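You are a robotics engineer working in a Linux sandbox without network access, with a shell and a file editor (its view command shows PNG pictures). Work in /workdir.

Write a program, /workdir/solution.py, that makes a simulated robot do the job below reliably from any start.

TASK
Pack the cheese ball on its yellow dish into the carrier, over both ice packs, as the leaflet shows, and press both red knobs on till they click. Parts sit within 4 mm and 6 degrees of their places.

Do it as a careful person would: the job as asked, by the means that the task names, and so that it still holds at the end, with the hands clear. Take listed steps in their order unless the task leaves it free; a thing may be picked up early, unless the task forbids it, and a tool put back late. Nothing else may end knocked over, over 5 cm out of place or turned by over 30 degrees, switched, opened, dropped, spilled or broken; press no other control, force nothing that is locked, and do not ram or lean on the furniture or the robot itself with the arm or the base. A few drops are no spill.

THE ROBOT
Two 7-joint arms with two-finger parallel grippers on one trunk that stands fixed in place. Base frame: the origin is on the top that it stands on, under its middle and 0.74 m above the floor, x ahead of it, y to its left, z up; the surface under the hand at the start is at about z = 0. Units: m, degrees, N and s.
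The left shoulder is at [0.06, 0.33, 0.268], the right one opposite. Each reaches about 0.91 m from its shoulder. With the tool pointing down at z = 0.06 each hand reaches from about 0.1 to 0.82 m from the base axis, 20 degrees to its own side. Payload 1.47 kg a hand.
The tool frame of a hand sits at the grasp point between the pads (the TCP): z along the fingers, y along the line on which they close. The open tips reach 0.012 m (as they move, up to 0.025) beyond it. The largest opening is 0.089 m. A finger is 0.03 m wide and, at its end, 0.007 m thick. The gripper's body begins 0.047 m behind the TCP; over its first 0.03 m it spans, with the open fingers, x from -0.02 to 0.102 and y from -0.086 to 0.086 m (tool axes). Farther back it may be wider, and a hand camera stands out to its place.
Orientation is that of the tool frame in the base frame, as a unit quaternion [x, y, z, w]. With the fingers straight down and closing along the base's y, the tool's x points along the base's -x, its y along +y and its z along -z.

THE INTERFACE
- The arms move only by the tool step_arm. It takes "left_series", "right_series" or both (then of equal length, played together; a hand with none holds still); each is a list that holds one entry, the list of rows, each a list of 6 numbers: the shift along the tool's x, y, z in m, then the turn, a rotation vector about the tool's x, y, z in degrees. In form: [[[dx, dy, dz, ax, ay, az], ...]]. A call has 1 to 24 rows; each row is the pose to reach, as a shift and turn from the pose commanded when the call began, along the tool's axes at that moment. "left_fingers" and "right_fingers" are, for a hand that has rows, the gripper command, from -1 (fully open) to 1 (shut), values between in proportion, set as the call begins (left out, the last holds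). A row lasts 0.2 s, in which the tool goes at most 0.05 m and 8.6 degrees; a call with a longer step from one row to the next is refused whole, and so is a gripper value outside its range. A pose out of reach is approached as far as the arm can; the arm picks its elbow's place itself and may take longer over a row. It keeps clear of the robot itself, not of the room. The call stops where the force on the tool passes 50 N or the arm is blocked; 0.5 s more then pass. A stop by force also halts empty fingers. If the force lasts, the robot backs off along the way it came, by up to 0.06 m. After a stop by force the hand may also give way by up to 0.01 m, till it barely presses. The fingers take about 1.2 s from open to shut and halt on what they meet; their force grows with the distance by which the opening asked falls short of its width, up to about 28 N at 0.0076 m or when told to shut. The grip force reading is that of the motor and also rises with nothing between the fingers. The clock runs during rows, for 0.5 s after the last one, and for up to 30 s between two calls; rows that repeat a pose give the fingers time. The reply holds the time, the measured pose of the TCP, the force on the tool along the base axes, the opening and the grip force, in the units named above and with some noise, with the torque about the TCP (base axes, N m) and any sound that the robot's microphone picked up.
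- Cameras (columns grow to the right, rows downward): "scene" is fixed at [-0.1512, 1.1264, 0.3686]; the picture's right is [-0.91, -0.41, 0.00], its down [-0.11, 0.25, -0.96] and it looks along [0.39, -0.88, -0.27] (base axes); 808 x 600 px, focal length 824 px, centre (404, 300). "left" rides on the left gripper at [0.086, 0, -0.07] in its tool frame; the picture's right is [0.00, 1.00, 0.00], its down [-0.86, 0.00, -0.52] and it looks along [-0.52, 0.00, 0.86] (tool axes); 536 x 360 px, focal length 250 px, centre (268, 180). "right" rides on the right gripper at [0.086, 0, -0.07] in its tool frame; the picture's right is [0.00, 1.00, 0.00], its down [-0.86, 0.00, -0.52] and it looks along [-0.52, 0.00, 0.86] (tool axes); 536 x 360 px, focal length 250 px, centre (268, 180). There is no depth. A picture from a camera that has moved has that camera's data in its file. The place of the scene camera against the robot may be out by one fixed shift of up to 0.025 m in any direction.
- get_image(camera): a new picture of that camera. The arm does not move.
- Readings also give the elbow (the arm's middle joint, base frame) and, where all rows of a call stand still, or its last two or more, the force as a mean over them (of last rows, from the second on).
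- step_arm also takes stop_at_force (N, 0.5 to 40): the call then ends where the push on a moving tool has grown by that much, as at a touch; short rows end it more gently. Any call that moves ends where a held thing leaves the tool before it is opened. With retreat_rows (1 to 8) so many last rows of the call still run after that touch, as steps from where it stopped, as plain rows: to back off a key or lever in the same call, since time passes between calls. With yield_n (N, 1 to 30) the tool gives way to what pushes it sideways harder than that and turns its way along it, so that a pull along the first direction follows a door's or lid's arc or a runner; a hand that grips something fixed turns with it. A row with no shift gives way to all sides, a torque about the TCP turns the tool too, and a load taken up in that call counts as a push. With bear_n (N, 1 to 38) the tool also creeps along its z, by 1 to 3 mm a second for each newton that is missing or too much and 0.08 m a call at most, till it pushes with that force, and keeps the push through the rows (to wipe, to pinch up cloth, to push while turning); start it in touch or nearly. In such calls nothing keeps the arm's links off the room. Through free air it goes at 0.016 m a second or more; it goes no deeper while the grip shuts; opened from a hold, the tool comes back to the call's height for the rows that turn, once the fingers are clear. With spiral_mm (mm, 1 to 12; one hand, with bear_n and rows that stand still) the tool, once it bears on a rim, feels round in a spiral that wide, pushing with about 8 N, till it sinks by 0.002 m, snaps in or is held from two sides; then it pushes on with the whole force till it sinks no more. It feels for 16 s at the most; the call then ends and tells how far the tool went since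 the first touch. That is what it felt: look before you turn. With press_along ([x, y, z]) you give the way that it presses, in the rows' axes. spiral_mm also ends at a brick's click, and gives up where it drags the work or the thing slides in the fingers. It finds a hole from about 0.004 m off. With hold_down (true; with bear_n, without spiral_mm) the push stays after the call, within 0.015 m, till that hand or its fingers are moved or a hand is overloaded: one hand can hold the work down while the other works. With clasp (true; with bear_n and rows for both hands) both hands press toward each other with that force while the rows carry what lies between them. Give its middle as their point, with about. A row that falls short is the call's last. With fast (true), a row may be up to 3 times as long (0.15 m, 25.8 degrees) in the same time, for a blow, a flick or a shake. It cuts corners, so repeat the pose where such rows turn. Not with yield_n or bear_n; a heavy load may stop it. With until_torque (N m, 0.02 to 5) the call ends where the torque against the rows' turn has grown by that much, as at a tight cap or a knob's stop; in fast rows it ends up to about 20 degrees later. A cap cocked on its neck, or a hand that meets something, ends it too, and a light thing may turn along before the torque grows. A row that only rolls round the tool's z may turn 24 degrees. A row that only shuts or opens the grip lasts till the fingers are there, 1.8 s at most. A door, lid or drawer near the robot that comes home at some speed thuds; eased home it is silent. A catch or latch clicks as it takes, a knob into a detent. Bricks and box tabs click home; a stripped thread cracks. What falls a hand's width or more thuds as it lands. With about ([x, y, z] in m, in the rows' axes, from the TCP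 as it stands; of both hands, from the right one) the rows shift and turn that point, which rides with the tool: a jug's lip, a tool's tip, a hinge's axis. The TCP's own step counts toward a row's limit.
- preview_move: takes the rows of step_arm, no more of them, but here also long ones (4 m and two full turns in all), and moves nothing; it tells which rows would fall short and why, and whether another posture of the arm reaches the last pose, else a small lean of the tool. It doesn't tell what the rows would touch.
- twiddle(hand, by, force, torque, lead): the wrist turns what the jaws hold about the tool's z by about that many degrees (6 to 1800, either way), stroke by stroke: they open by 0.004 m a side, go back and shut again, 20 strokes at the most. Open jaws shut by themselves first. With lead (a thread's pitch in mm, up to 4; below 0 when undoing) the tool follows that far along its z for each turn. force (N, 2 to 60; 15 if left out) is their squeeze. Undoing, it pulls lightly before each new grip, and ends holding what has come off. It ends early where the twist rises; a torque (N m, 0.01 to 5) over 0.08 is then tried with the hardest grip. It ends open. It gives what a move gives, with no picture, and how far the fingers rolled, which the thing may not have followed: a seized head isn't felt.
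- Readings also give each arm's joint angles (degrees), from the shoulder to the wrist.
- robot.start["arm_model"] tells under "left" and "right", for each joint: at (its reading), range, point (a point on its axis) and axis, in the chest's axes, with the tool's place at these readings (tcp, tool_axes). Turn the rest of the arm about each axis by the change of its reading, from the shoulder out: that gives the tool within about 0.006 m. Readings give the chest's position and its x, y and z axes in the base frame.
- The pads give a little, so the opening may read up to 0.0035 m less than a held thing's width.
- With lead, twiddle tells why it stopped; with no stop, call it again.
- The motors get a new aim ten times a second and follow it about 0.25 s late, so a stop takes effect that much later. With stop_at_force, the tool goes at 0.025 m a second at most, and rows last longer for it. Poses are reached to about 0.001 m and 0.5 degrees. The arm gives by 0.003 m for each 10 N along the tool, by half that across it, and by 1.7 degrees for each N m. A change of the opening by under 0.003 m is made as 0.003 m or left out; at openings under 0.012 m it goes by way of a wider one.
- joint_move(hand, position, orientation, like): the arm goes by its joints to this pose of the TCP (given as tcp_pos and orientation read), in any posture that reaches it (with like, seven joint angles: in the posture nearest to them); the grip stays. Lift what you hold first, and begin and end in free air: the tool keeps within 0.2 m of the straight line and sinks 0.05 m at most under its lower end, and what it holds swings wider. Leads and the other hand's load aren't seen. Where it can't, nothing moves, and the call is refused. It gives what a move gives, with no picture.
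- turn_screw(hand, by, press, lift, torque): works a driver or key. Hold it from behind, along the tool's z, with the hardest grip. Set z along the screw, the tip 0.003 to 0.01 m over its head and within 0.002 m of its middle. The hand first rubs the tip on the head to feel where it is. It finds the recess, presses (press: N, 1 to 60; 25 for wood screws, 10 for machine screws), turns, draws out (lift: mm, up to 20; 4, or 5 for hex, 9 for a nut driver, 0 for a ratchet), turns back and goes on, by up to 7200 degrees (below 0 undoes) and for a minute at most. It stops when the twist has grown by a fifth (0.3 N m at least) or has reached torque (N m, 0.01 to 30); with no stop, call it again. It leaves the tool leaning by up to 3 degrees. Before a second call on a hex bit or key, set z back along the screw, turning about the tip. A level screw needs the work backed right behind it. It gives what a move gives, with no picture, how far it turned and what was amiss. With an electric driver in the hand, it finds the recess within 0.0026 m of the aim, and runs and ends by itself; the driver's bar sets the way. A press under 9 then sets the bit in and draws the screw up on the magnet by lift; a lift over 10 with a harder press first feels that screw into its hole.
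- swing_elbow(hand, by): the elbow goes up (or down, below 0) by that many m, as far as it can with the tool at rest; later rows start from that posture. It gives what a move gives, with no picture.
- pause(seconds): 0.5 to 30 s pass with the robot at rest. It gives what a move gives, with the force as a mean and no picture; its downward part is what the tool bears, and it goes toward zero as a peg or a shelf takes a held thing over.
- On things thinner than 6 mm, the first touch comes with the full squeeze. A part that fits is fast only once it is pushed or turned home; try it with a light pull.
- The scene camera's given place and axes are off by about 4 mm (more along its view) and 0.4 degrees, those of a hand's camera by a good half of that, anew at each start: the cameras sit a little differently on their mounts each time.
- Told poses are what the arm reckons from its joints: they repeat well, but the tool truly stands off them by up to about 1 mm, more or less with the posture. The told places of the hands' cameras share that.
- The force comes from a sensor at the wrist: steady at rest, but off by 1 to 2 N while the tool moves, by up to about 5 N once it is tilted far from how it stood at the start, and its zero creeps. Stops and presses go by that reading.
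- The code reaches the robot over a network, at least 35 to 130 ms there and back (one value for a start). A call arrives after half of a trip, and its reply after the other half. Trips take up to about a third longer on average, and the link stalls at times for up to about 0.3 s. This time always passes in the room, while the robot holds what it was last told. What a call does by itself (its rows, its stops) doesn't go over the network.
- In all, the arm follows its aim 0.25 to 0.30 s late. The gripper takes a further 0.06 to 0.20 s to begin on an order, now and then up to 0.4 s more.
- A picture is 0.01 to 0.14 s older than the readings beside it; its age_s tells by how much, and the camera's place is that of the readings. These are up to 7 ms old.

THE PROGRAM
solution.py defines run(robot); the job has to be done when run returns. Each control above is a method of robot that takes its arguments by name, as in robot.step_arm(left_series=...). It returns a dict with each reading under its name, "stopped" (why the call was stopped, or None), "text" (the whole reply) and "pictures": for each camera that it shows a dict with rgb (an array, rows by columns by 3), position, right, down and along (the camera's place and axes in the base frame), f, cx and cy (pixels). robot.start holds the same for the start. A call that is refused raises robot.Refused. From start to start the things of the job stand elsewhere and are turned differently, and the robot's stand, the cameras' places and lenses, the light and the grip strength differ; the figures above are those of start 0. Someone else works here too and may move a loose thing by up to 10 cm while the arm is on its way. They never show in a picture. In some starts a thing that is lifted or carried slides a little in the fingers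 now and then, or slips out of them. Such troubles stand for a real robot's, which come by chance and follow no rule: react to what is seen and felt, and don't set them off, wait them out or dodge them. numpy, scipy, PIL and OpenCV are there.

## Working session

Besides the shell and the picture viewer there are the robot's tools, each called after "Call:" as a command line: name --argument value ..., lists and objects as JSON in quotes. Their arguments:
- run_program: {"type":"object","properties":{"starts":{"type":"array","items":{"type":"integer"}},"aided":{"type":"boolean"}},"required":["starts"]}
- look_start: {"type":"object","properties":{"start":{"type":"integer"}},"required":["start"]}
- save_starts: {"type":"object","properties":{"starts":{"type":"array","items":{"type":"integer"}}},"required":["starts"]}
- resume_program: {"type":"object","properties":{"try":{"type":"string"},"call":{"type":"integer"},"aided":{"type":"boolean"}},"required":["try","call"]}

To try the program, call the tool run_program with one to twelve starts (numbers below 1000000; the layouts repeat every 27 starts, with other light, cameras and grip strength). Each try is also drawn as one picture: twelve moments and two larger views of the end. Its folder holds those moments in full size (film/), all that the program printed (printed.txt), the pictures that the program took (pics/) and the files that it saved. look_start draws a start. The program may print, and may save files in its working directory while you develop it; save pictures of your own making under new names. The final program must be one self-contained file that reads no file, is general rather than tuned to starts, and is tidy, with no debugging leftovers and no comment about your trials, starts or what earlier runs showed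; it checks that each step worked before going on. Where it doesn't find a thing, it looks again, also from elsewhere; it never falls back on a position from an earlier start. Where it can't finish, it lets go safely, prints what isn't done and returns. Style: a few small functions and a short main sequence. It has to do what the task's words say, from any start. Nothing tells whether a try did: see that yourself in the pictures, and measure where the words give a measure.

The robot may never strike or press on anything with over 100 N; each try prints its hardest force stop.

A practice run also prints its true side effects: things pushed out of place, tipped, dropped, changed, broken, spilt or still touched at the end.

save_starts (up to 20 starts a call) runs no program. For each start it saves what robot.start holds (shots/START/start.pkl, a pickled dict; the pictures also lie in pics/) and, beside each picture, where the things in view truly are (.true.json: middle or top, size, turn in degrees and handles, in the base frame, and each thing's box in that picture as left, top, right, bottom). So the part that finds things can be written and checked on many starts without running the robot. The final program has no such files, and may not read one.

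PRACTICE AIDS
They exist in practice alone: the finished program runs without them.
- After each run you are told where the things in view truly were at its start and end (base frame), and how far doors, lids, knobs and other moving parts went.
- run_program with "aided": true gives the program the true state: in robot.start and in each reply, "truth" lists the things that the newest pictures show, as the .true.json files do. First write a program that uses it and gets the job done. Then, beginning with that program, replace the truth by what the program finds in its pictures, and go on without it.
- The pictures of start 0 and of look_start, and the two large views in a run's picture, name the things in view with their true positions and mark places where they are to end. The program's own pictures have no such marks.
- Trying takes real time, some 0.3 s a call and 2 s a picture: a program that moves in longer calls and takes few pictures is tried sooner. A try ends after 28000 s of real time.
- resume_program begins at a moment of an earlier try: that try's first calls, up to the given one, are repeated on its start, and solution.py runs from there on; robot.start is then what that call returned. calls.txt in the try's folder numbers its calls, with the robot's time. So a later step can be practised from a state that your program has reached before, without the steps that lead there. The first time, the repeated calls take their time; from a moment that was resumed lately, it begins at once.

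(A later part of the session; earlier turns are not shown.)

```bash
cd /workdir && cat src/e_see.py
```

```text
# ---------------------------------------------------------------- seeing

# For each colour: the mix of R, G and B that shows its edges, its hue and how far that may be off.
COLOURS = {"teal": ((-1, .5, .5), 186, 11), "blue": ((-1, 0, 1), 209, 11),
           "red": ((1, -.5, -.5), 3, 10), "yellow": ((.5, .5, -1), 44, 7)}
# Faint tints, which have no hue to go by: the dome's clear wall, and teal that is seen through it.
TINTS = {"clear": (-1, 0, 1), "misty": (-1, 2, -1)}
# How far a pose may be expected to be off: shifts in m, then turns in rad.
CAMERA_SPREAD = np.array([.002, .002, .002, .004, .004, .004])
ANYWHERE = np.array([.03, .03, .0003, .001, .001, .3])
RESTING = np.array([.008, .008, .0003, .001, .001, .02])
ASKEW = np.array([.01, .01, .003, .03, .03, .1])
IN_HAND = np.array([.002, .0003, .0007, .005, .012, .005])
SLIDING = np.array([.0015, .0003, .006, .005, .08, .005])
FIXED = np.full(6, 1e-6)
MOUNT = pose(.0857, 0, -.0705, yaw=90, roll=-31.12)      # a hand camera in its tool's frame
TABLE_WIDTH = 1.18
CELL = .004
GRID = np.moveaxis(np.mgrid[-.1:.9:CELL, -.9:.9:CELL, 0:1], 0, -1)[:, :, 0]


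def finger_blocks(opening):
    side, tip = opening / 2, tip_reach(opening)
    finger = [*block((-.0165, .0165), (side - .002, side + .010), [tip + .002]),
              *block((-.0165, .0165), (side - .002, side + .016), [tip - .055])]
    knuckle = block((-.021, .021), (side - .008, side + .04), (tip - .048, -.065))
    return [np.array(corners) * (1, s, 1) for corners in (finger, knuckle) for s in (1, -1)]


def sample(image, pixels, border=0):
    x, y = np.float32(pixels[..., 0]), np.float32(pixels[..., 1])
    return cv2.remap(image, x, y, cv2.INTER_LINEAR, borderValue=border)


class View:
    """A white-balanced picture with its camera, and the fingers that hide part of it."""

    def __init__(self, picture, arm):
        rgb = picture["rgb"].astype(np.float32) + 1
        _, saturation, value = cv2.split(cv2.cvtColor(rgb / 256, cv2.COLOR_RGB2HSV))
        grey = rgb[(saturation < .3) & (value > .25)]
        if len(grey):
            rgb /= np.median(grey / grey.mean(1, keepdims=True), 0)
        self.rgb, self.side, self.tool, self.layers = cv2.GaussianBlur(rgb, (0, 0), .7), arm.side, arm.at, {}
        self.focal, self.centre = picture["f"], np.array([picture["cx"], picture["cy"]]) - .5
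        self.camera = arm.at @ MOUNT
        self.hidden = np.zeros(rgb.shape[:2], np.uint8)
        self.cover(finger_blocks(arm.opening), arm.at)

    def pixels(self, points):
        """Pixels of points that are given in the camera's frame."""
        return self.centre + self.focal * points[..., :2] / np.maximum(points[..., 2:], .005)

    def hide(self, part):
        self.cover([corners for _, corners in part.kind.pieces], self.tool @ part.frame if part.held else part.frame)

    def cover(self, blocks, frame):
        for corners in blocks:
            hull = cv2.convexHull(self.pixels(carry(inv(self.camera) @ frame, corners)).astype(np.int32))
            cv2.fillConvexPoly(self.hidden, hull, 1)
            cv2.polylines(self.hidden, [hull], True, 1, 5)

    def layer(self, colour):
        """A picture that is high on this colour, and the mask of the pixels that have it."""
        if colour not in self.layers:
            if colour in COLOURS:
                mix, wanted, slack = COLOURS[colour]
                hue, saturation, value = cv2.split(cv2.cvtColor(self.rgb / 256, cv2.COLOR_RGB2HSV))
                mask = (np.abs(wrap(hue - wanted)) < slack) & (saturation > .3) & (value > .06)
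                self.layers[colour] = self.rgb @ np.float32(mix) / 150, mask.astype(np.float32)
            elif colour in TINTS:
                self.layers[colour] = cv2.GaussianBlur(self.rgb @ np.float32(TINTS[colour]), (0, 0), 1.2) / 30, None
            else:
                self.layers[colour] = np.log(self.rgb[..., :2].sum(2) + 20) * (-1 if colour == "hole" else 1), None
        return self.layers[colour]

    def slopes_on(self, colour, height):
        """A colour's sharp edges on a level plane as gradients of like strength; NaN out of sight."""
        image, mask = self.layer(colour)
        spots = self.pixels(carry(inv(self.camera), GRID + (0, 0, height)))
        flat = sample(image if mask is None else mask, spots, np.nan)
        flat[sample(self.hidden, spots, 1) > 0] = np.nan
        slopes = np.array(np.gradient(flat))
        if mask is None:
            slopes -= [cv2.medianBlur(np.nan_to_num(slope), 5) for slope in slopes]
        return slopes / (np.hypot(*slopes) + (.04 if mask is None else .2))


def edge_map(views, colour, height):
    slopes = np.array([view.slopes_on(colour, height) for view in views])
    return np.nansum(slopes, 0) / np.sqrt(np.maximum(np.isfinite(slopes).sum(0), 1))


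def outline(view, pieces):
    """Visible points on the outlines of pieces in the camera's frame: (colour, points, pixels, normals)."""
    hulls = []
    for colour, corners in pieces:
        spots = view.pixels(corners)
        order = cv2.convexHull(spots.astype(np.float32), returnPoints=False).ravel()
        if colour == "hole":        # one sees through it only where its two rims overlap
            order = (order + len(corners) // 2) % len(corners)
        sides = np.roll(spots[order], -1, 0) - spots[order]
        lengths = np.linalg.norm(sides, axis=1) + 1e-9
        normals = np.c_[sides[:, 1], -sides[:, 0]] / lengths[:, None]
        if corners[:, 2].min() > .02 and len(order) > 2:
            hulls.append((colour, corners[order], np.sum(spots[order] * normals, 1), lengths, normals))
    for hull in hulls:
        colour, corners, _, lengths, normals = hull
        along = np.interp(np.arange(1, lengths.sum(), 2.5), np.r_[0, lengths.cumsum()], np.arange(len(lengths) + 1))
        side, share = along.astype(int), (along % 1)[:, None]
        points = corners[side] * (1 - share) + np.roll(corners, -1, 0)[side] * share
        spots, normals = view.pixels(points), normals[side]
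        seen = np.all((spots > 3) & (spots < np.array(view.hidden.shape[::-1]) - 4), 1) & (colour != "cover")
        seen[seen] = view.hidden[spots[seen, 1].astype(int), spots[seen, 0].astype(int)] == 0
        for other in hulls:
            if other is not hull and other[0] in (colour, "cover"):
                outside = ((spots + 2 * normals) @ other[4].T - other[2]).max(1)
                seen &= outside > (3 if other[0] == "cover" else 0)
        if seen.any():
            yield colour, points[seen], spots[seen], normals[seen]


def edge_offsets(view, colour, spots, normals, reach):
    """How far along each normal the colour ends, in pixels; NaN where it shows no edge."""
    steps = np.arange(-reach - 3, reach + 4)
    lines = spots[:, None] + steps[:, None] * normals[:, None]
    image, mask = view.layer(colour)
    profile = sample(image, lines, np.nan)
    fall = np.nan_to_num(profile[:, 1:-3] - profile[:, 3:-1])
    merit = fall * np.exp(-.5 * (steps[2:-2] / reach) ** 2) * (sample(view.hidden, lines, 1)[:, 2:-2] == 0)
    if mask is not None:
        share = sample(mask, lines)
        merit *= share[:, :-4] - share[:, 4:] > .4
    best = merit[:, 1:-1].argmax(1) + 1
    before, peak, after, chosen = (a[np.arange(len(spots)), best + k]
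                                   for a, k in ((fall, -1), (fall, 0), (fall, 1), (merit, 0)))
    fine = np.clip((after - before) / np.maximum(4 * peak - 2 * before - 2 * after, 1e-6), -1, 1)
    return np.where((chosen > 0) & (peak > .035), steps[2:-2][best] + fine, np.nan)


def edge_equations(view, error, part, change, screens, reach):
    """For points on a part's outline: how far their edges lie off, and how they move with camera and part."""
    room = inv(view.camera @ nudge(error))
    pivot = room @ (view.tool if part.held else pose()) @ part.pivot() @ nudge(change)
    placed = pivot @ inv(part.pivot()) @ part.frame
    pieces = [(colour, carry(placed, corners)) for colour, corners in part.kind.pieces]
    for screen in screens:
        placed = room @ (view.tool @ screen.frame if screen.held else screen.frame)
        pieces += [("cover", carry(placed, corners)) for colour, corners in screen.kind.pieces if colour != "clear"]
    for colour, points, spots, normals in outline(view, pieces):
        pull = view.focal / points[:, 2:] * np.c_[normals, -np.sum(normals * points[:, :2], 1) / points[:, 2]]
        yield (edge_offsets(view, colour, spots, normals, reach), -np.c_[pull, np.cross(points, pull)],
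               np.c_[pull @ pivot[:3, :3], np.cross(points - pivot[:3, 3], pull) @ pivot[:3, :3]])


def fit(views, spreads, screens=(), reaches=(10, 6, 3, 2), mount=CAMERA_SPREAD):
    """Moves parts (the keys of spreads) till their outlines lie on the edges in the views.

    The errors of the cameras' places are found along with them. Screens are parts that may hide
    the others, foremost first. Returns for each part the share of its outline that lies on an edge,
    along its ends or along its sides, whichever is less.
    """
    slots = {key: slice(6 * i, 6 * i + 6) for i, key in enumerate([*spreads, "left", "right"])}
    spread = np.concatenate([*spreads.values(), mount, mount])
    values = np.zeros(len(spread))
    for reach in reaches:
        misses, slopes, owners = [np.zeros(0)], [np.zeros((0, len(values)))], []
        for part, view in ((part, view) for part in spreads for view in (views[-1:] if part.held else views)):
            before = list(itertools.takewhile(lambda screen: screen is not part, screens))
            for miss, by_camera, by_part in edge_equations(view, values[slots[view.side]], part,
                                                           values[slots[part]], before, reach):
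                misses.append(miss)
                slopes.append(np.zeros((len(miss), len(values))))
                slopes[-1][:, slots[part]], slopes[-1][:, slots[view.side]] = by_part, by_camera
                owners += [part] * len(miss)
        misses, slopes = np.nan_to_num(np.concatenate(misses), nan=1e4), np.vstack(slopes)
        step = np.zeros(len(values))
        for scale in np.geomspace(reach, max(reach / 5, .6), 5):
            weights = .2 / (1 + ((misses - slopes @ step) / scale) ** 2) ** 2
            step = np.linalg.solve(slopes.T @ (slopes * weights[:, None]) + np.diag(spread ** -2),
                                   slopes.T @ (weights * misses) - values / spread ** 2)
        values = values + step
    for view in views:
        view.error = values[slots[view.side]]
    shares = {}
    for part in spreads:
        part.frame = part.pivot() @ nudge(values[slots[part]]) @ inv(part.pivot()) @ part.frame
        own = np.array([owner is part for owner in owners], bool)
        hits = np.abs(misses - slopes @ step)[own] < 1.3
        ends = np.argmax(np.abs(slopes[own, slots[part]][:, :2]), 1) == 0
        shares[part] = min(hits.sum() / (12 if part.kind is KNOB else 50),
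                           *((hits[side].sum() + 3) / (side.sum() + 3) for side in (ends, ~ends)))
    return shares


def guesses(views, kind, count, allowed):
    """Poses on the table at which the footprint of a part matches the views best."""
    colour = kind.pieces[0][0]
    field = edge_map(views, colour, kind.level)
    bulge = cv2.GaussianBlur(-np.gradient(field[0], axis=0) - np.gradient(field[1], axis=1), (0, 0), 1)
    footprint = [corners[np.abs(corners[:, 2] - kind.level) < .05] for name, corners in kind.pieces if name == colour]
    yaws = {20: [0], 180: range(0, 180, 5), 360: range(-12, 13, 3)}[kind.period]
    half = int(np.linalg.norm(np.vstack(footprint)[:, :2], axis=1).max() / CELL) + 2
    scores = []
    for yaw in yaws:
        stamp = np.zeros((2 * half + 1,) * 2, np.float32)
        for corners in footprint:
            spots = (carry(pose(yaw=yaw), corners)[:, 1::-1] / CELL + half) * 16
            cv2.fillConvexPoly(stamp, cv2.convexHull(spots.astype(np.int32)), 1, shift=4)
        scores.append(cv2.filter2D(bulge, -1, stamp, borderType=cv2.BORDER_CONSTANT))
    best, turned = np.max(scores, 0), np.argmax(scores, 0)
    peaks = np.argwhere((best == cv2.dilate(best, np.ones((9, 9)))) & (best > .4))
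    frames = (pose(*GRID[i, j, :2], yaw=yaws[turned[i, j]])
              for i, j in sorted(peaks, key=lambda peak: -best[tuple(peak)]))
    return list(itertools.islice(filter(allowed, frames), count))


def detect(views, kind, count, allowed):
    """Up to so many parts of this kind that show on the table, the clearest first."""
    shares = {}
    for frame in guesses(views, kind, 6, allowed):
        shares.update(fit(views, {Part(kind, frame): ANYWHERE}))
    found, apart = [], .02 if kind is KNOB else .045
    for part in sorted(shares, key=shares.get, reverse=True):
        if shares[part] > .42 and all(gap(part.frame, other.frame)[0] > apart for other in found):
            found.append(part)
    return found[:count]


def table_edges(views):
    """Where the table top ends, as dark lines show it: its far edge, and its right and left edges."""
    def darkness(slope):
        return maximum_filter1d(np.maximum(np.convolve(slope, [1, 1, 0, -1, -1], "same"), 0), 3)
    slopes = edge_map(views, "white", 0)
    xs, ys, width = GRID[:, 0, 0], GRID[0, :, 1], round(TABLE_WIDTH / CELL)
    lines = darkness(slopes[1, (xs > 0) & (xs < .65)].mean(0))
    right = np.argmax(lines[:-width] * lines[width:] * (ys[:-width] < -.42) * (ys[width:] > .35))
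    lines = darkness(slopes[0, :, right:right + width].mean(1))
    return xs[np.argmax(lines * (xs > .6))], ys[right], ys[right + width]
```

```bash
cd /workdir && cat src/f_cell.py
```

```text
# ---------------------------------------------------------------- the workplace

TABLE = box((-9, 9), (-9, 9), (-1, 0))
POLE = np.vstack([beads((0, 0, 0), (0, 0, .06), .045), beads((-.07, 0, .09), (.04, 0, .09), .025),
                  beads((0, 0, .1), (-.14, 0, .65), .022)])
GLANCE = PARKED - (0, 0, 0, 0, 0, 22, 0)
# Further places from which the right hand can look; the left hand takes their mirror images.
LOOKOUTS = [pose(.35, -.15, .42, 90) @ DOWN, pose(.3, -.45, .42, 135) @ DOWN, pose(.4, -.25, .35, 0) @ DOWN]


def furniture(far, right, left):
    """The walls beyond two of the table's edges, and the counter with the microwave beside the third."""
    return [box((far, 9), (-9, 9), (-1, 9)), box((-9, 9), (-9, right), (-1, 9)),
            box((far - .63, 9), (left - .02, 9), (-1, .17)), box((far - .54, 9), (left + .1, 9), (0, .47))]


class Cell:
    """The arms, the room, and what is known of the parts."""

    def __init__(self, robot):
        self.arms = [Arm(robot, side) for side in ("left", "right")]
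        self.room, self.edges, self.base, self.loose, self.packed = [], None, None, [], []
        self.todo = [(kind, seat) for kind in ORDER for seat in kind.seats]

    def contents(self):
        return [Part(kind, self.base.frame @ seat) for kind, seat in self.packed]

    def space(self, arm, part=None, at_base=False):
        """What an arm has to keep clear of; its fingers may go to the part and to the base that it works on."""
        carrier = [self.base] + self.contents() if self.base else []
        work = (carrier if at_base else []) + [other for other in self.loose if other is part]
        rest = [other for other in carrier + self.loose if other not in work]
        other = self.arms[arm is self.arms[0]]
        return dict(solid=self.room + [b for each in rest for b in each.boxes()],
                    work=[TABLE] + [b for each in work for b in each.boxes()],
                    robot=np.vstack([POLE, *other.spheres(other.joints)]))

    def on_table(self, frame, margin=0.0):
        far, right, left = self.edges
        return margin - .06 < frame[0, 3] < far - margin and right + margin < frame[1, 3] < left - margin

    def on_base(self, part):
        return part.frame[2, 3] > .002 and gap(part.frame, self.base.frame)[0] < .15

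    def overviews(self):
        """Parks both arms and yields ever more pictures of the table."""
        def look(arm):
            view = arm.look()
            if arm.held:
                view.hide(arm.held)
            return view
        for arm in self.arms:
            arm.travel([PARKED], self.space(arm))
        views = []
        for arm in self.arms:
            if not arm.held and arm.opening < WIDE_OPEN - .005:
                arm.set_fingers(WIDE_OPEN)
            arm.swing(GLANCE)
            views.append(look(arm))
            arm.swing(PARKED)
            views.append(look(arm))
        yield views
        for lookout in LOOKOUTS:
            for arm in self.arms:
                cost, run = arm.station([arm.mirror @ lookout @ arm.mirror], self.space(arm), arm.opening, arm.load)
                if cost < 1:
                    arm.travel(run, self.space(arm))
                    views.append(look(arm))
                    arm.travel([PARKED], self.space(arm))
            yield views

    def find_room(self, views):
        for leaflet in detect(views, LEAFLET, 1, lambda frame: True):
            for view in views:
                view.hide(leaflet)
            self.leaflet, self.edges = leaflet, table_edges(views)
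            self.room = furniture(*self.edges) + leaflet.boxes()

    def find_base(self, views):
        covers = [kind for kind, _ in self.packed] + [part.kind for part in self.loose if self.on_base(part)]
        found = detect(views, CLOSED if DOME in covers else BASE, 1, self.on_table)
        if found and self.base:
            self.base.frame = min(found[0].twins(), key=lambda frame: gap(frame, self.base.frame)[1])
        elif found:
            self.base = found[0]
        return bool(found)

    def find_loose(self, views):
        """Finds the parts that are still to be packed; returns the kinds of which some do not show."""
        for view, part in itertools.product(views, [self.base, *self.contents()]):
            view.hide(part)
        self.loose, missing = [part for part in self.loose if self.on_base(part)], []
        for kind in ORDER:
            count = sum(each is kind for each, _ in self.todo) - sum(part.kind is kind for part in self.loose)
            found = detect(views, kind, count, self.on_table) if count else []
            self.loose += found
            missing += [kind] * (count - len(found))
        return missing

    def survey(self, thorough=False):
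        """Finds the room, the base and the loose parts, looking from more places while some do not show."""
        missing = [LEAFLET]
        for views in itertools.islice(self.overviews(), thorough, None):
            views = copy.deepcopy(views)
            if not self.room:
                self.find_room(views)
            if self.room:
                for view in views:
                    view.hide(self.leaflet)
                if not self.find_base(views):
                    missing = [BASE]
                else:
                    missing = [] if any(arm.held for arm in self.arms) else self.find_loose(views)
            if not missing:
                return
        if not self.base:
            raise Trouble(f"the {missing[0].name} is nowhere to be seen")

    def free_spots(self, kind):
        """Poses on the table where a part could be set down, the roomiest and most central first."""
        obstacles = self.space(self.arms[0])["solid"] + [box((-9, .15), (-9, 9), (-1, 1))]
        spots = []
        for x, y, yaw in itertools.product(np.arange(.2, .55, .04), np.arange(-.5, .51, .04),
                                           range(0, kind.period, 45)):
            room = box_distance(kind.beads(pose(x, y, 0, yaw))[:, :3], obstacles).min()
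            if room > .025 and self.on_table(pose(x, y), .12):
                spots.append((abs(y) - 4 * min(room, .08), x, y, yaw))
        return [pose(x, y, 0, yaw) for _, x, y, yaw in sorted(spots)]
```

```bash
cd /workdir && cat src/g_job.py; cat dev/mk.sh; cat dev/hook.py
```

```text
# ---------------------------------------------------------------- planning

NEAR = .03      # the height over a part, or over its place, from which the last look is taken


@dataclass
class Berth:
    """Where a part is taken up or put down, with the postures at cruising height and just above it."""
    cost: float
    frame: np.ndarray = None
    postures: np.ndarray = None
    seat: np.ndarray = None     # the same frame as seen from the base, if it is a seat


@dataclass
class Transfer:
    cost: float
    arm: Arm
    part: Part
    hold: np.ndarray
    source: Berth
    goal: Berth


def vantage(tool, kind):
    """The pose over a seat from which the base is seen well."""
    return pose(*kind.back * tool[:2, 0], kind.lift) @ tool


def berth(arm, kind, hold, places, space, opening):
    """The one of these places (frame, seat) at which the arm stands best with this hold."""
    best, load = Berth(np.inf), kind.beads(inv(hold))
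    for frame, seat in places:
        hover = raised(frame @ hold, kind.lift) if seat is None else vantage(frame @ hold, kind)
        cost, run = arm.station([frame @ hold, hover, arm.top_of(hover, load)], space, opening)
        if cost < best.cost:
            best = Berth(cost, frame, run[:0:-1], seat)
    return best


def cheapest(cell, parts, places):
    """The easiest transfer of one of these parts to one of these places, or None."""
    best, kind, at_base = None, parts[0].kind, places[0][1] is not None
    for arm, part in itertools.product(cell.arms, parts):
        if part.held and arm.held is not part:
            continue
        for cost, hold in [(0, inv(part.frame))] if part.held else kind.holds():
            if best and cost > best.cost:
                break
            source = Berth(0) if part.held else berth(
                arm, kind, hold, [(frame, None) for frame in part.twins()],
                cell.space(arm, part, cell.on_base(part)), kind.ajar)
            if source.cost < np.inf:
                goal = berth(arm, kind, hold, places, cell.space(arm, part, at_base), kind.width + kind.slack)
                if cost + source.cost + goal.cost < (best.cost if best else np.inf):
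                    best = Transfer(cost + source.cost + goal.cost, arm, part, hold, source, goal)
    return best


def plan(cell, by_table=False):
    """The next transfer: to a seat, or else to a spot on the table from which a seat can be reached."""
    kind = cell.todo[0][0]
    parts = [arm.held for arm in cell.arms if arm.held] or [part for part in cell.loose if part.kind is kind]
    if not parts:
        raise Trouble(f"the {kind.name} is nowhere to be seen")
    seats = [(cell.base.frame @ seat @ pose(yaw=yaw), seat @ pose(yaw=yaw))
             for each, seat in cell.todo if each is kind for yaw in kind.turns]
    direct = None if by_table else cheapest(cell, parts, seats)
    if direct:
        return direct
    for spot in cell.free_spots(kind)[:40]:
        there = Part(kind, spot)
        transfer = cheapest(cell, parts, [(frame, None) for frame in there.twins()])
        if transfer and cheapest(cell, [there], seats):
            return transfer
    raise Trouble(f"the {kind.name} cannot be brought to its place")


# ---------------------------------------------------------------- handling

def follow(views, spreads, screens=()):
    """Corrects the poses of parts from close by, and checks that they are about where they were."""
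    before = {part: part.frame for part in spreads}
    shares = fit(views[-1:], spreads, screens, (22, 14, 8, 5, 3, 2))
    for part in spreads:
        if shares[part] < .25 or gap(part.frame, before[part])[0] > .025:
            part.frame = before[part]
            raise Trouble(f"the {part.kind.name} is not where it was")
    if len(views) > 1:
        fit(views, spreads, screens, (4, 3, 2))


def track_slide(view, part):
    """Compares a held part with how it looked when it was gripped, and finds its new pose if it has slid."""
    view = copy.copy(view)
    view.camera = view.camera @ nudge(part.first.error)
    firm = Part(part.kind, part.gripped, held=True)
    shares = {part: fit([view], {firm: FIXED}, (), (3,), FIXED)[firm]}
    if shares[part] < .4 * part.clarity:
        shares[part] += .2
        for x, z, swing in itertools.product((0, -.012, .012), (0, .008), (0, -7, 7, -18, 18, -35, 35)):
            slid = Part(part.kind, pose(x, 0, z, pitch=swing) @ part.gripped, held=True)
            shares[slid] = fit([view], {slid: SLIDING}, (), (16, 8, 4, 2), FIXED)[slid] - abs(swing) / 200 - 5 * (abs(x) + z)
    part.frame = max(shares, key=shares.get).frame


def leeway(arms, part):
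    """The shift that takes a part off the foot of an arm, if it lies against one."""
    for arm in arms:
        away = part.kind.beads(part.frame)[:, :2] - arm.root[:2, 3]
        away = away[np.linalg.norm(away, axis=1).argmin()]
        if np.linalg.norm(away) < .085:
            return pose(*.012 * away / np.linalg.norm(away))
    return pose()


def pick(cell, transfer):
    arm, part, hold, kind = transfer.arm, transfer.part, transfer.hold, transfer.part.kind
    part.frame = transfer.source.frame
    arm.set_fingers(kind.ajar)
    arm.travel(transfer.source.postures, cell.space(arm, part, cell.on_base(part)))
    hover, views = arm.at, [arm.look()]
    follow(views, {part: RESTING})
    arm.glide(raised(part.frame @ hold, kind.lift), raised(part.frame @ hold, NEAR))
    views.append(arm.look())
    follow(views, {part: RESTING})
    tool = part.frame @ hold
    if not arm.glide(raised(tool, NEAR), tool, stride=.005, stop_at_force=8):
        arm.set_fingers(0)
    if abs(arm.opening - kind.width) > .003:
        arm.set_fingers(kind.ajar)
        arm.glide(raised(tool, kind.lift))
        raise Trouble(f"the fingers missed the {kind.name}")
    away = leeway(cell.arms, part) @ arm.at
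    cell.loose.remove(part)
    arm.held, part.frame, part.held = part, inv(hold), True
    part.first = arm.look()
    part.clarity = fit([part.first], {part: IN_HAND}, (), (16, 8, 4, 2))[part]
    part.gripped = part.frame
    arm.glide(raised(away, .003), raised(away, kind.lift), stride=.008)


def lower(arm, frame):
    """Lowers what the hand holds to this frame till it touches; returns how far above the frame it stopped."""
    tool = frame @ inv(arm.held.frame)
    arm.glide(raised(tool, NEAR), raised(tool, -.01), stride=.002, stop_at_force=5)
    return arm.at[2, 3] - tool[2, 3]


def release(arm):
    part, arm.held = arm.held, None
    part.frame, part.held = arm.at @ part.frame, False
    arm.set_fingers(part.kind.width + part.kind.slack)
    arm.glide(raised(arm.at, part.kind.lift), vantage(arm.at, part.kind), stride=.008)


def press(arm):
    """Presses straight down, harder each time, till a click is heard."""
    for force in (12, 24, 37):
        if not clicked(arm):
            arm.step(np.zeros((10, 6)), bear_n=force, press_along=(-arm.at[2, :3]).tolist())
    return clicked(arm)


def clicked(arm):
    return "snap" in arm.heard or "click" in arm.heard


def seat(cell, transfer):
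    """Brings the held part down into its seat, by sight, and tells whether it went home."""
    arm, part, kind = transfer.arm, transfer.part, transfer.part.kind
    base, views = Part(replace(BASE, pieces=kind.guide), cell.base.frame), []
    for height in (kind.lift, NEAR):
        views.append(arm.look())
        track_slide(views[-1], part)
        follow(views, {part: IN_HAND, base: RESTING}, [part])
        tool = base.frame @ transfer.goal.seat @ inv(part.frame)
        if height > NEAR:
            arm.glide(raised(tool, height), raised(tool, NEAR), stop_at_force=5)
    cell.base.frame, arm.heard = base.frame, ""
    above = lower(arm, base.frame @ transfer.goal.seat)
    if press(arm) if kind is KNOB and above < .0135 else above < .004:
        return True
    arm.glide(raised(tool, kind.lift), vantage(tool, kind))
    return False


def inspect(cell, transfer):
    """Looks whether a part that was let go sits in its seat, and books it as packed if so."""
    part, kind = transfer.part, transfer.part.kind
    base = Part(replace(BASE, pieces=kind.guide), cell.base.frame)
    part.frame = base.frame @ transfer.goal.seat
    follow([transfer.arm.look()], {part: ASKEW, base: RESTING}, [part])
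    home = base.frame @ transfer.goal.seat
    shift, angle = gap(raised(part.frame, max(0, home[2, 3] - part.frame[2, 3])), home)
    cell.base.frame = base.frame
    if shift > (.006 if kind is DOME else .004) or (angle > 5 and kind is not KNOB):
        cell.loose.append(part)
        raise Trouble(f"the {kind.name} sits {1000 * shift:.0f} mm and {angle:.0f} degrees off its place")
    index = min((i for i, (each, _) in enumerate(cell.todo) if each is kind),
                key=lambda i: gap(cell.todo[i][1], transfer.goal.seat)[0])
    cell.packed.append(cell.todo.pop(index))


def place(cell, transfer):
    arm, part, goal = transfer.arm, transfer.part, transfer.goal
    arm.travel(goal.postures, cell.space(arm, at_base=goal.seat is not None))
    if goal.seat is None:
        track_slide(arm.look(), part)
        lower(arm, goal.frame)
        release(arm)
    elif any(seat(cell, transfer) for _ in range(2)):
        release(arm)
        inspect(cell, transfer)
    else:
        place(cell, plan(cell, by_table=True))
        raise Trouble(f"the {part.kind.name} does not go home")


def pack_next(cell):
    """Packs the part that is next in turn, starting afresh after each mishap."""
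    left = len(cell.todo)
    for attempt in range(8):
        try:
            cell.survey(thorough=attempt > 2)
            transfer = plan(cell)
            if not transfer.part.held:
                pick(cell, transfer)
            place(cell, transfer)
        except Trouble as trouble:
            print(f"Trying again: {trouble}.")
        if len(cell.todo) < left:
            return
    raise Trouble(f"the {cell.todo[0][0].name} could not be packed")


def withdraw(cell):
    """Sets down what is still held and parks the arms."""
    for arm in cell.arms:
        try:
            if arm.held:
                place(cell, plan(cell, by_table=True))
        except Trouble:
            if arm.held:
                arm.glide(raised(arm.at, -arm.at[2, 3]), stop_at_force=5)
                release(arm)
        try:
            arm.travel([PARKED], cell.space(arm))
        except Trouble as trouble:
            print(f"Could not park: {trouble}.")


def run(robot):
    cell = Cell(robot)
    try:
        while cell.todo:
            pack_next(cell)
        print("The carrier is packed and both knobs have clicked.")
    except Trouble as trouble:
        print(f"Giving up: {trouble}. Not packed: {', '.join(kind.name for kind, _ in cell.todo)}.")
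    withdraw(cell)
#!/bin/bash
# mk.sh [dev]
cd /workdir; if [ "$1" = dev ]; then cat src/[a-g]_*.py dev/hook.py > solution.py; else cat src/[a-g]_*.py > solution.py; fi; python -m py_compile solution.py && wc -l solution.py

# ---- dev hooks
import pickle as _pk, traceback as _tb
_LOG=open('log.txt','w')
def log(*a):
    print(*a,file=_LOG); _LOG.flush()
np.set_printoptions(precision=4,suppress=True,linewidth=200)
_KN={'carrier base':'base','ice pack':'ice pack','carrier shelf':'shelf','cheese ball dish':'dish','carrier dome':'dome','locking knob':'knob','leaflet':'leaflet'}
_MID={'base':.0305,'ice pack':.011,'shelf':.018,'dish':.047,'dome':.068,'knob':.011}
class Spy:
    def __init__(s,robot): s._r=robot; s.start=robot.start; s.Refused=robot.Refused; s.n=0; s.shots=[]; s.fits=[]; s.slides=[]; s.last=robot.start; s.truth=None
    def __getattr__(s,name):
        f=getattr(s._r,name)
        def g(**k):
            s.n+=1
            try: r=f(**k)
            except s.Refused as e:
                log(s.n,name,'REFUSED',e,{a:b for a,b in k.items() if 'series' not in a}); raise
            side=k.get('hand') or k.get('camera') or ('left' if 'left_series' in k else 'right')
            if name=='get_image':
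                log(s.n,name,side,'shot',len(s.shots)); s.truth=r.get('truth')
                s.shots.append(dict(n=s.n,side=side,pic=dict(r['pictures'][side]),truth=r.get('truth'),rd={a:b for a,b in s.last.items() if a not in('pictures','text','truth','arm_model')}))
                return r
            s.last=r
            extra=[l[:110] for l in r['text'].split('\n') if not l.startswith(('hardest','stops so','left_','right_','clock','chest','left joints','right joints','head pan','truth'))]
            dq=np.abs(np.array(k['like'])-r[side+'_joint angles']).max().round(1) if 'like' in k else ''
            if 'like' in k:
                e=[chain(np.array(q,float))[3][0] for q in (k['like'],r[side+'_joint angles'])]; dq=f"{dq} de {1000*np.linalg.norm(e[0]-e[1]):.0f}"
            log(s.n,f"{r['clock']:.1f}",name[:4],side[0],r[side+'_tcp_pos'],*(('q',np.round(r[side+'_joint angles']).astype(int).tolist(),dq) if 'like' in k else ()),'F',r[side+'_wrist_force'],*(('M',r[side+'_wrist_torque'],'w',r[side+'_gripper_width'],r[side+'_finger_force']) if 'like' not in k else ()),{a:(round(b,3) if isinstance(b,float) else b) for a,b in k.items() if a not in('left_series','right_series','hand','position','orientation','like','press_along')} or '',extra or '')
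            return r
        return g
    def dump(s):
        for sh in s.shots: sh['pic']['rgb']=cv2.imencode('.png',sh['pic']['rgb'])[1]
        _pk.dump((s.shots,s.fits),open('shots.pkl','wb')); _pk.dump(s.slides,open('slides.pkl','wb'))
_SPY=None
def _err(part,tool):
    fr=tool@part.frame if part.held else part.frame
    T=[t for t in _SPY.truth or () if _KN.get(t['name'])==part.kind.name]
    if not T: return ''
    c=carry(fr,(0,0,_MID[part.kind.name])); t=min(T,key=lambda t:np.linalg.norm(c-t['centre']))
    return f"err {np.round(1000*(c-t['centre']),1)} yaw {wrap(yaw_of(fr)-t['yaw'],180) if part.kind is not KNOB else 0:.1f} tilt {np.degrees(np.arccos(min(fr[2,2],1))):.1f}/{t.get('tilt')}"
_look=Arm.look
def _look2(self):
    v=_look(self); v.shot=len(_SPY.shots)-1; return v
Arm.look=_look2
_fit,_follow=fit,follow
def follow(views,spreads,screens=()):
    global fit
    def f2(views,spreads,screens=(),*a,**k):
        b={p:p.frame for p in spreads}; sh=_fit(views,spreads,screens,*a,**k)
        _SPY.fits.append(dict(shots=[v.shot for v in views],parts=[(p.kind.name,b[p],p.frame,p.held) for p in spreads]))
        for p in spreads:
            d=inv(b[p])@p.frame
            log(f"  FIT{len(_SPY.fits)-1} {p.kind.name}{' held' if p.held else ''} share {sh[p]:.2f} moved {np.round(1000*d[:3,3],1)} {np.round(Rotation.from_matrix(d[:3,:3]).as_rotvec(degrees=True),1)}",_err(p,views[-1].tool))
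        return sh
    fit=f2
    try: return _follow(views,spreads,screens)
    finally: fit=_fit
_ts=track_slide
def _rel(shot,part):
    sh=_SPY.shots[shot.shot]; T=[t for t in sh['truth'] or () if _KN.get(t['name'])==part.kind.name]
    if not T: return None
    c=carry(shot.tool@part.frame,(0,0,_MID[part.kind.name])); t=min(T,key=lambda t:np.linalg.norm(c-t['centre']))
    return carry(inv(shot.tool),t['centre']),t.get('tilt')
def track_slide(view,part):
    b=part.frame; _ts(view,part)
    r0,r1=_rel(part.first,part),_rel(view,part)
    _SPY.slides.append(dict(first=part.first.shot,shot=view.shot,kind=part.kind.name,gripped=part.gripped,before=b,after=part.frame))
    if r0 and r1 and (np.linalg.norm(r1[0]-r0[0])>.0025 or r1[1]>3): log('  TRUESLIDE',part.kind.name,np.round(1000*(r1[0]-r0[0]),1),'tilt',r1[1],'shots',part.first.shot,view.shot)
    if part.frame is not b:
        d=part.frame@inv(b); log('  SLID',part.kind.name,np.round(1000*d[:3,3],1),np.round(Rotation.from_matrix(d[:3,:3]).as_rotvec(degrees=True),1),'shot',view.shot,'before',_err(Part(part.kind,b,True),view.tool),'after',_err(part,view.tool))
_lower=lower
def lower(arm,frame,*a,**k):
    r=_lower(arm,frame,*a,**k); log(f'  LOWER {arm.held.kind.name} above {1000*r:.1f}'); return r
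_plan=plan
def plan(cell,*a,**k):
    log('  SURVEY',[(p.kind.name,*np.round(p.frame[:2,3],3).tolist(),round(yaw_of(p.frame))) for p in [cell.base]+cell.loose],np.round(cell.edges,3) if len(cell.todo)==7 else '')
    t=_plan(cell,*a,**k); log('=====',t.part.kind.name,t.arm.side,'cost',round(t.cost,2),'lean',np.degrees(np.arcsin(t.hold[2,0])).round(),'TO TABLE' if t.goal.seat is None else ''); return t
_print=print
def print(*a,**k):
    _print(*a,**k)
    if not k: _print('!!',*a,file=_LOG)
_run=run
def run(robot):
    global _SPY
    _SPY=Spy(robot)
    try: _run(_SPY)
    except Exception: log('!!',_tb.format_exc()); raise
    finally: _SPY.dump()
```

View /workdir/start0/pics/000_scene.png

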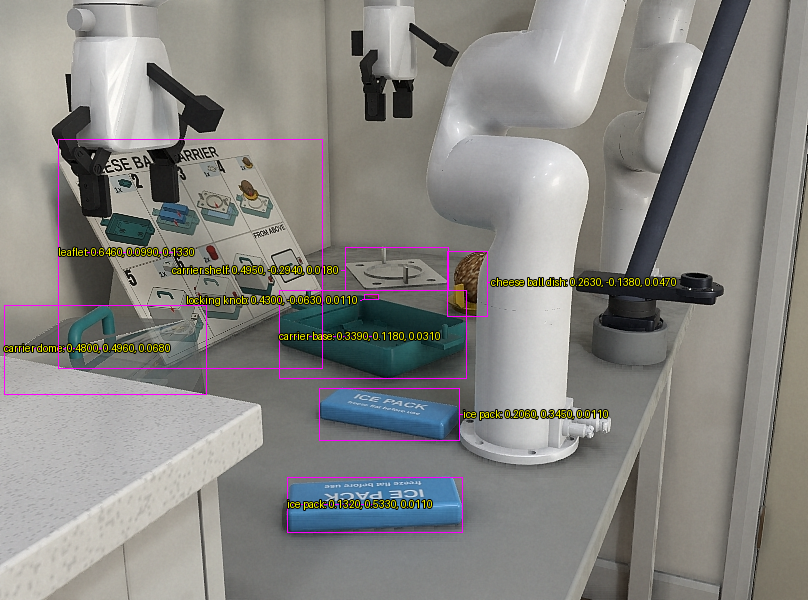

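```bash
cd /workdir && cat dev/rv.py dev/sl.py dev/slips.py dev/ed.py; ls runs | tail -15; ls runs/013* | head -30
```

```text
exec(open('dev/sv.py').read())
KN={k.name:k for k in ORDER+(BASE,)}
class Run:
    def __init__(s,name):
        s.shots,s.fits=pickle.load(open(f'runs/{name}/shots.pkl','rb')); s.name=name
    def view(s,i):
        sh=dict(s.shots[i]); sh['pic']=dict(sh['pic'],rgb=cv2.imdecode(sh['pic']['rgb'],1)); return mkview(sh)
    def fit(s,i,after=True):
        f=s.fits[i]; P=[Part(KN[n],(b if after else a).copy(),h) for n,a,b,h in f['parts']]
        if len(P)>1: P[1].kind=replace(BASE,pieces=P[0].kind.guide)
        return [s.view(j) for j in f['shots']],P
def fitdraw(V,P,spreads,sc=1,gain=1.2,reaches=(22,14,8,5,3,2)):
    """fit, then draw with the estimated camera error applied"""
    sh=fit(V,dict(zip(P,spreads)),P[:1] if len(P)>1 else (),reaches)
    v=copy.copy(V[-1]); v.camera=v.camera@nudge(fit.errors[v.side]); 
    im=cv2.resize(np.clip(v.rgb[...,::-1]*gain,0,255).astype(np.uint8),None,fx=sc,fy=sc,interpolation=cv2.INTER_CUBIC)
    for k,p in enumerate(P):
        pc=lambda q:[(c,carry(inv(v.camera)@(v.tool@q.frame if q.held else q.frame),x)) for c,x in q.kind.pieces]
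        for col,pts,sp,n in outline(v,pc(p)+([('cover',x) for c,x in pc(P[0]) if c!='clear'] if k else [])):
            for q,e in zip(sp,edge_offsets(v,col,sp,n,4)): cv2.circle(im,tuple(np.round((q+.5)*sc-.5).astype(int).tolist()),0,(0,255,0) if abs(e)<1.3 else (0,255,255) if abs(e)<9 else (0,0,255),-1 if sc<1.5 else 2)
    cv2.putText(im,' '.join(f'{sh[p]:.2f}' for p in P),(5,20),0,.6,(0,0,255),2)
    return im
exec(src('e').replace("    shares = {}\n    for part in spreads:\n","    fit.errors={k:values[slots[k]] for k in ('left','right')}\n    shares = {}\n    for part in spreads:\n"))
exec(open('dev/rv.py').read())
import glob
MID={'ice pack':.011,'shelf':.018,'dish':.047,'dome':.068,'knob':.011}
TN={'base':'carrier base','ice pack':'ice pack','shelf':'carrier shelf','dish':'cheese ball dish','dome':'carrier dome','knob':'locking knob'}
def slidecases(pat):
    out=[]
    for name in sorted(glob.glob(pat)):
        R=Run(name[5:]); cnt={}
        for s in pickle.load(open(name+'/slides.pkl','rb')):
            cnt[s['first']]=cnt.get(s['first'],0)+1
            if cnt[s['first']]>2: continue
            kind=KN[s['kind']]; V=[R.view(s['first']),R.view(s['shot'])]; T=[]
            for v,i in zip(V,(s['first'],s['shot'])):
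                c=carry(v.tool@s['gripped'],(0,0,MID[kind.name])); ts=[t for t in R.shots[i]['truth'] if t['name']==TN[kind.name]]
                if ts: t=min(ts,key=lambda t:np.linalg.norm(c-t['centre'])); T.append(carry(inv(v.tool),t['centre']))
            # nominal hold: the pick's last fit
            f=max((f for f in R.fits if f['shots'][-1]<s['first']),key=lambda f:f['shots'][-1]); g=s['gripped']
            hold=min((inv(h) for _,h in kind.holds()),key=lambda h:gap(h,g)[0]*500+gap(h,g)[1])
            if len(T)==2: out.append(dict(name=name[9:],shot=s['shot'],kind=kind,V=V,hold=hold,true=T[1]-T[0]))
    return out
def evalslide(C,grip,track,show=2.0):
    for kind in ORDER:
        E=[];bad=[]
        for c in C:
            if c['kind'] is not kind: continue
            p=Part(kind,c['hold'].copy(),True); ref=grip(c['V'][0],p); g=p.frame; track(c['V'][1],p,ref)
            H=c['hold'][:3,:3]; m=(0,0,MID[kind.name]); d=1000*(carry(p.frame,m)-carry(g,m))@H; t=1000*c['true']@H; E.append(d-t)
            if np.abs(d-t)[[0,2]].max()>show: bad.append((c['name'][5:],c['shot'],t[[0,2]].round(0).tolist(),d[[0,2]].round(0).tolist(),round(gap(g,p.frame)[1])))
        E=np.array(E); print(kind.name,len(E),'mean',E.mean(0).round(1),'sd',E.std(0).round(1),bad)
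import glob,re,pickle,sys,numpy as np
for name in sorted(sum([glob.glob(p) for p in sys.argv[1:]],[])):
    L=open(f'{name}/log.txt').read().split('\n'); S,_=pickle.load(open(f'{name}/shots.pkl','rb')); t0=None
    for i,l in enumerate(L):
        m=re.match(r'(\d+) (\d+\.\d) (\w+) (\w) \[([^\]]*)\]',l)
        if m:
            n,t,call,p=int(m[1]),float(m[2]),m[3],np.array(eval(m[5]))
            if "_fingers': 1.0" in l: t0,p0,path,pl=t,p,0,p
            elif t0: path+=np.linalg.norm(p-pl); pl=p
        k=re.match(r'!! .*the (.*) slipped',l)
        if k:
            key={'ice pack':'ice pack','shelf':'carrier shelf','dish':'cheese ball dish','dome':'carrier dome','knob':'locking knob'}[k[1]]
            T=[x for s in S if n<s['n']<n+25 for x in s['truth'] or () if x['name']==key]
            x=min(T,key=lambda x:np.linalg.norm(p[:2]-x['centre'][:2])) if T else None
            print(name[5:],k[1],'call',n,call,f'dt {t-t0:.1f} path {path:.2f} at',p.round(2),'->',x and (x['centre'],x['yaw'],x.get('tilt')))
def sub(p,*pairs):
    s=open(p).read()
    for a,b in zip(pairs[::2],pairs[1::2]):
        assert s.count(a)==1,(p,a,s.count(a)); s=s.replace(a,b)
    open(p,'w').write(s)
def between(p,a,b):
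    s=open(p).read(); i=s.index(a); return s[i:s.index(b,i)] if b else s[i:]
012_start4
012_start6
012_start9
013_start110
013_start114
013_start117
013_start119
013_start120
013_start121
013_start122
013_start123
013_start124
013_start125
013_start126
013_start127
runs/013_start110:
calls.txt
film
film.png
log.txt
pics
printed.txt
shots.pkl
slides.pkl
solution.py

runs/013_start114:
calls.txt
film
film.png
log.txt
pics
printed.txt
shots.pkl
slides.pkl
solution.py

runs/013_start117:
calls.txt
film
film.png
log.txt
pics
printed.txt
shots.pkl
```

```bash
cd /workdir && python dev/slips.py 'runs/01[0-3]*' 2>&1 | cut -c1-170; cat dev/sv.py | head -30; grep -n "get_image" runs/013_start110/log.txt | head -2; grep -B3 -A3 "slipped" runs/013_start114/log.txt | cut -c1-220 | head -40
```

```text
012_start9 ice pack call 24 join dt 6.4 path 0.41 at [0.4  0.15 0.21] -> ([0.392, 0.166, 0.021], -54.0, 4)
012_start9 ice pack call 242 join dt 98.8 path 8.06 at [0.4  0.2  0.46] -> ([0.385, 0.165, 0.021], -52.0, 4)
013_start114 ice pack call 63 join dt 11.7 path 1.10 at [ 0.45 -0.29  0.38] -> ([0.484, -0.251, 0.011], 66.0, 180)
013_start114 ice pack call 85 step dt 3.0 path 0.06 at [ 0.47 -0.27  0.09] -> ([0.471, -0.254, 0.011], 66.0, 180)
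013_start117 ice pack call 44 join dt 5.4 path 0.24 at [0.28 0.19 0.21] -> ([0.246, 0.192, 0.011], 71.0, 0)
013_start117 ice pack call 67 join dt 4.1 path 0.18 at [0.24 0.17 0.21] -> ([0.229, 0.199, 0.011], 44.0, 0)
013_start120 shelf call 93 step dt 2.5 path 0.06 at [ 0.3  -0.29  0.1 ] -> ([0.384, -0.273, 0.018], -167.0, 0)
013_start120 knob call 332 join dt 11.6 path 0.70 at [0.42 0.29 0.59] -> ([0.235, 0.019, 0.011], -110.0, 0)
013_start120 knob call 405 join dt 33.5 path 4.17 at [ 0.38 -0.19  0.45] -> ([0.221, 0.153, 0.011], 54.0, 180)
013_start121 shelf call 107 step dt 2.8 path 0.06 at [ 0.44 -0.42  0.1 ] -> ([0.456, -0.512, 0.018], 102.0, 0)
013_start121 shelf call 131 join dt 4.2 path 0.15 at [ 0.45 -0.42  0.19] -> ([0.468, -0.508, 0.018], 102.0, 0)
013_start121 dish call 189 join dt 4.6 path 0.18 at [ 0.21 -0.3   0.23] -> ([0.261, -0.415, 0.047], 114.0, 0)
import sys,pickle,json,numpy as np,cv2
sys.path.insert(0,'dev'); from truth import KIND
from rect import tile
def src(*names): 
    import glob
    return ''.join(open(f).read() for f in sorted(glob.glob('src/*.py')) if not names or f[4] in names)
exec(src())
np.set_printoptions(precision=3,suppress=True,linewidth=200)
class FA:
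    def __init__(s,rd,side):
        s.side=side; s.held=None; s.heard=''; Arm.note(s,rd)
def mkview(sh): return View(sh['pic'],FA(sh['rd'],sh['side']))
def sv_truth(s,S=None):
    S=S or pickle.load(open(f'dev/sv/{s}.pkl','rb')); th={}
    for t in [t for sh in S for t in sh['truth']]+[t for c in('scene','left','right') for t in json.load(open(f'shots/{s}/pics/000_{c}.true.json'))['things']]:
        if t['name'] in KIND: th[(t['name'],tuple(t['centre']))]=t
    return [(KIND[t['name']],t['centre'][0],t['centre'][1],t['yaw']) for t in th.values()]
def survey(s):
    S=pickle.load(open(f'dev/sv/{s}.pkl','rb'))
    return [mkview(sh) for sh in S],sv_truth(s,S)
def draw(view,parts,sc=1.5,crop=None,gain=1.2):
    im=cv2.resize(np.clip(view.rgb[...,::-1]*gain,0,255).astype(np.uint8),None,fx=sc,fy=sc,interpolation=cv2.INTER_CUBIC)
    for p in parts:
        for col,pts,sp,n in outline(view,[(c,carry(inv(view.camera)@(view.tool@p.frame if p.held else p.frame),k)) for c,k in p.kind.pieces]):
            o=edge_offsets(view,col,sp,n,3)
            for q,e in zip(sp,o): cv2.circle(im,tuple(np.round((q+.5)*sc-.5).astype(int).tolist()),0,(0,255,0) if abs(e)<1.2 else (0,255,255) if abs(e)<9 else (0,0,255),-1 if sc<1.5 else 2)
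    if crop is not None:
        p=parts[0]; c=view.pixels(carry(inv(view.camera)@(view.tool@p.frame if p.held else p.frame),(0,0,.01)))*sc
        im=cv2.getRectSubPix(im,crop,tuple(c.tolist()))
    return im
7:7 get_image left shot 0
9:9 get_image left shot 1
!! Trying again: the base is not where it was.
62 92.7 join r [0.3538, -0.2634, 0.2169] q [8, -24, 4, 141, 3, 73, 5] 0.5 de 1 F [0.5, -0.1, -1.6]  
63 94.4 join r [0.4478, -0.2904, 0.3812] q [38, -10, -32, 99, 1, 98, 3] 6.2 de 8 F [0.6, -0.3, 0.0]  ['heard: thud', 'stopped (right hand): the held thing left the tool; the commanded pose is now the measured one']
!! Trying again: the ice pack slipped out of the fingers.
64 96.3 join r [0.4173, -0.2856, 0.5854] q [77, 7, -75, 50, -1, 128, 1] 4.8 de 3 F [0.2, 0.2, 0.2]  
65 97.5 join l [0.5032, 0.2789, 0.6316] q [76, 8, -76, 49, 0, 107, 0] 4.5 de 3 F [0.9, -0.7, 0.3]  
66 get_image left shot 18
--
83 120.4 step r [0.4741, -0.2727, 0.0349] F [0.7, -0.2, 0.0] M [-0.02, 0.09, 0.03] w 0.0528 27.4 {'right_fingers': 1.0} 
84 get_image right shot 24
85 123.4 step r [0.4739, -0.2729, 0.0944] F [0.7, 0.0, -0.2] M [0.01, 0.09, 0.03] w 0.027 1.4  ['stopped in row 10 (right hand): the held thing left the tool; the commanded pose is now the measured one']
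!! Trying again: the ice pack slipped out of the fingers.
86 124.8 join r [0.4739, -0.2726, 0.2086] q [-58, -23, 52, 136, 45, 61, -96] 2.6 de 9 F [0.7, -0.2, -0.4]  
87 126.5 join r [0.4886, -0.2354, 0.3988] q [-11, -13, 8, 108, 30, 83, -64] 0.5 de 2 F [1.0, -0.3, -0.2]  
88 128.1 join r [0.483, -0.2815, 0.4775] q [28, -3, -30, 79, 15, 105, -32] 5.7 de 1 F [0.7, -0.1, -0.3]  
```

```bash
cd /workdir; grep -h -B2 "REFUSED" runs/01[0-3]*/log.txt | cut -c1-330 | head -12; grep -c REFUSED runs/01[0-3]*/log.txt | grep -v ":0"; grep -h "_fingers': 1.0" runs/013*/log.txt | grep -o "w 0\.[0-9]* [0-9.]*" | sort | awk '{printf "%s/%s ", $2,$3}' | cut -c1-1200
```

```text
126 190.8 step r [0.4177, -0.2859, 0.5841] F [-0.4, -0.4, -0.1] M [0.06, -0.05, 0.0] w 0.0745 0.2 {'right_fingers': -0.685} 
127 193.0 join r [0.3552, 0.0818, 0.4646] q [64, 15, -13, 59, 4, 107, -15] 1.9 de 3 F [-0.6, -0.1, -0.3]  
128 joint_move REFUSED it found no way there; nothing moved {'hand': 'right', 'position': [0.2064053277321322, 0.37037046301990945, 0.21041029526156885], 'like': [61.96374789348516, 49.561367099242005, 32.199383215729085, 55.00274583975664, -25.989658341131644, 71.19465713433505, 10.0], 'orientation': [0.7708419035247392, 0.6310
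--
140 207.9 step r [0.4166, -0.2855, 0.5843] F [-0.3, -0.2, 0.1] M [0.03, -0.03, -0.01] w 0.0745 0.2 {'right_fingers': -0.685} 
141 209.8 join r [0.3451, 0.0794, 0.4768] q [73, 15, -24, 56, 7, 109, -18] 2.9 de 3 F [-0.3, -0.3, 0.6]  
142 joint_move REFUSED it found no way there; nothing moved {'hand': 'right', 'position': [0.2060276768717072, 0.3704504189106718, 0.2104103402705575], 'like': [70.69482757818881, 46.58404954637638, 14.317382227292768, 55.71142574115348, -11.435660033388785, 68.83112842760886, 5.0], 'orientation': [0.7743845346357943, 0.62668338
--
153 222.3 step r [0.4174, -0.2862, 0.5845] F [-0.2, -0.3, 0.3] M [0.06, -0.03, -0.01] w 0.0745 0.1 {'right_fingers': -0.685} 
154 224.2 join r [0.3551, 0.0795, 0.468] q [72, 16, -24, 57, 7, 108, -17] 2.1 de 1 F [-0.4, -0.4, 0.1]  
155 joint_move REFUSED it found no way there; nothing moved {'hand': 'right', 'position': [0.20537630203419996, 0.37057944245100277, 0.2104102616256176], 'like': [64.38769106546249, 48.51438142919031, 27.270828592236143, 55.234613852678535, -22.13496324585617, 70.39902262383862, 10.0], 'orientation': [0.7780798468079196, 0.62208
--
runs/013_start117/log.txt:8
runs/013_start119/log.txt:1
runs/013_start125/log.txt:1
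0.0059/27.3 0.0059/27.6 0.0059/27.8 0.0059/28.0 0.0059/28.2 0.006/27.2 0.006/27.2 0.006/27.3 0.006/27.3 0.006/27.4 0.006/27.4 0.006/27.4 0.006/27.5 0.006/27.7 0.006/27.8 0.0061/27.1 0.0061/27.1 0.0061/27.4 0.0061/27.4 0.0061/27.5 0.0061/27.6 0.0061/27.6 0.0061/27.7 0.0061/27.8 0.0061/27.8 0.0127/27.6 0.0127/28.1 0.0128/27.6 0.0128/27.8 0.0128/27.9 0.0128/28.0 0.0129/27.5 0.0129/27.9 0.0129/28.0 0.0129/28.1 0.0129/28.5 0.0235/27.7 0.0235/27.7 0.0235/28.2 0.0235/28.6 0.0236/27.4 0.0236/27.4 0.0236/27.5 0.0236/27.6 0.0236/27.6 0.0236/27.7 0.0236/27.7 0.0236/27.8 0.0236/27.8 0.0236/27.9 0.0236/27.9 0.0236/27.9 0.0236/27.9 0.0236/27.9 0.0236/28.0 0.0236/28.0 0.0236/28.0 0.0236/28.0 0.0236/28.1 0.0236/28.2 0.0236/28.2 0.0236/28.3 0.0236/28.4 0.0237/27.5 0.0237/27.6 0.0237/27.7 0.0237/27.8 0.0237/28.1 0.0237/28.3 0.0237/28.5 0.0241/28.3 0.0527/27.2 0.0527/27.3 0.0527/27.6 0.0528/26.9 0.0528/27.1 0.0528/27.4 0.0528/27.4 0.0528/27.4 0.0528/27.6 0.0528/27.6 0.0528/27.9 0.0529/26.9 0.0529/27.0 0.0529/27.4 0.0529/27.5 0.0529/27.6 0.0529/28.0 0.053/27.3 0.0531/27.0 0.0532/26.8 0.0532/27.2 0.0532/27.3 0.0532/27.4 0.0532/27.5 0.0532/27.5 0.0532/27.6 
```

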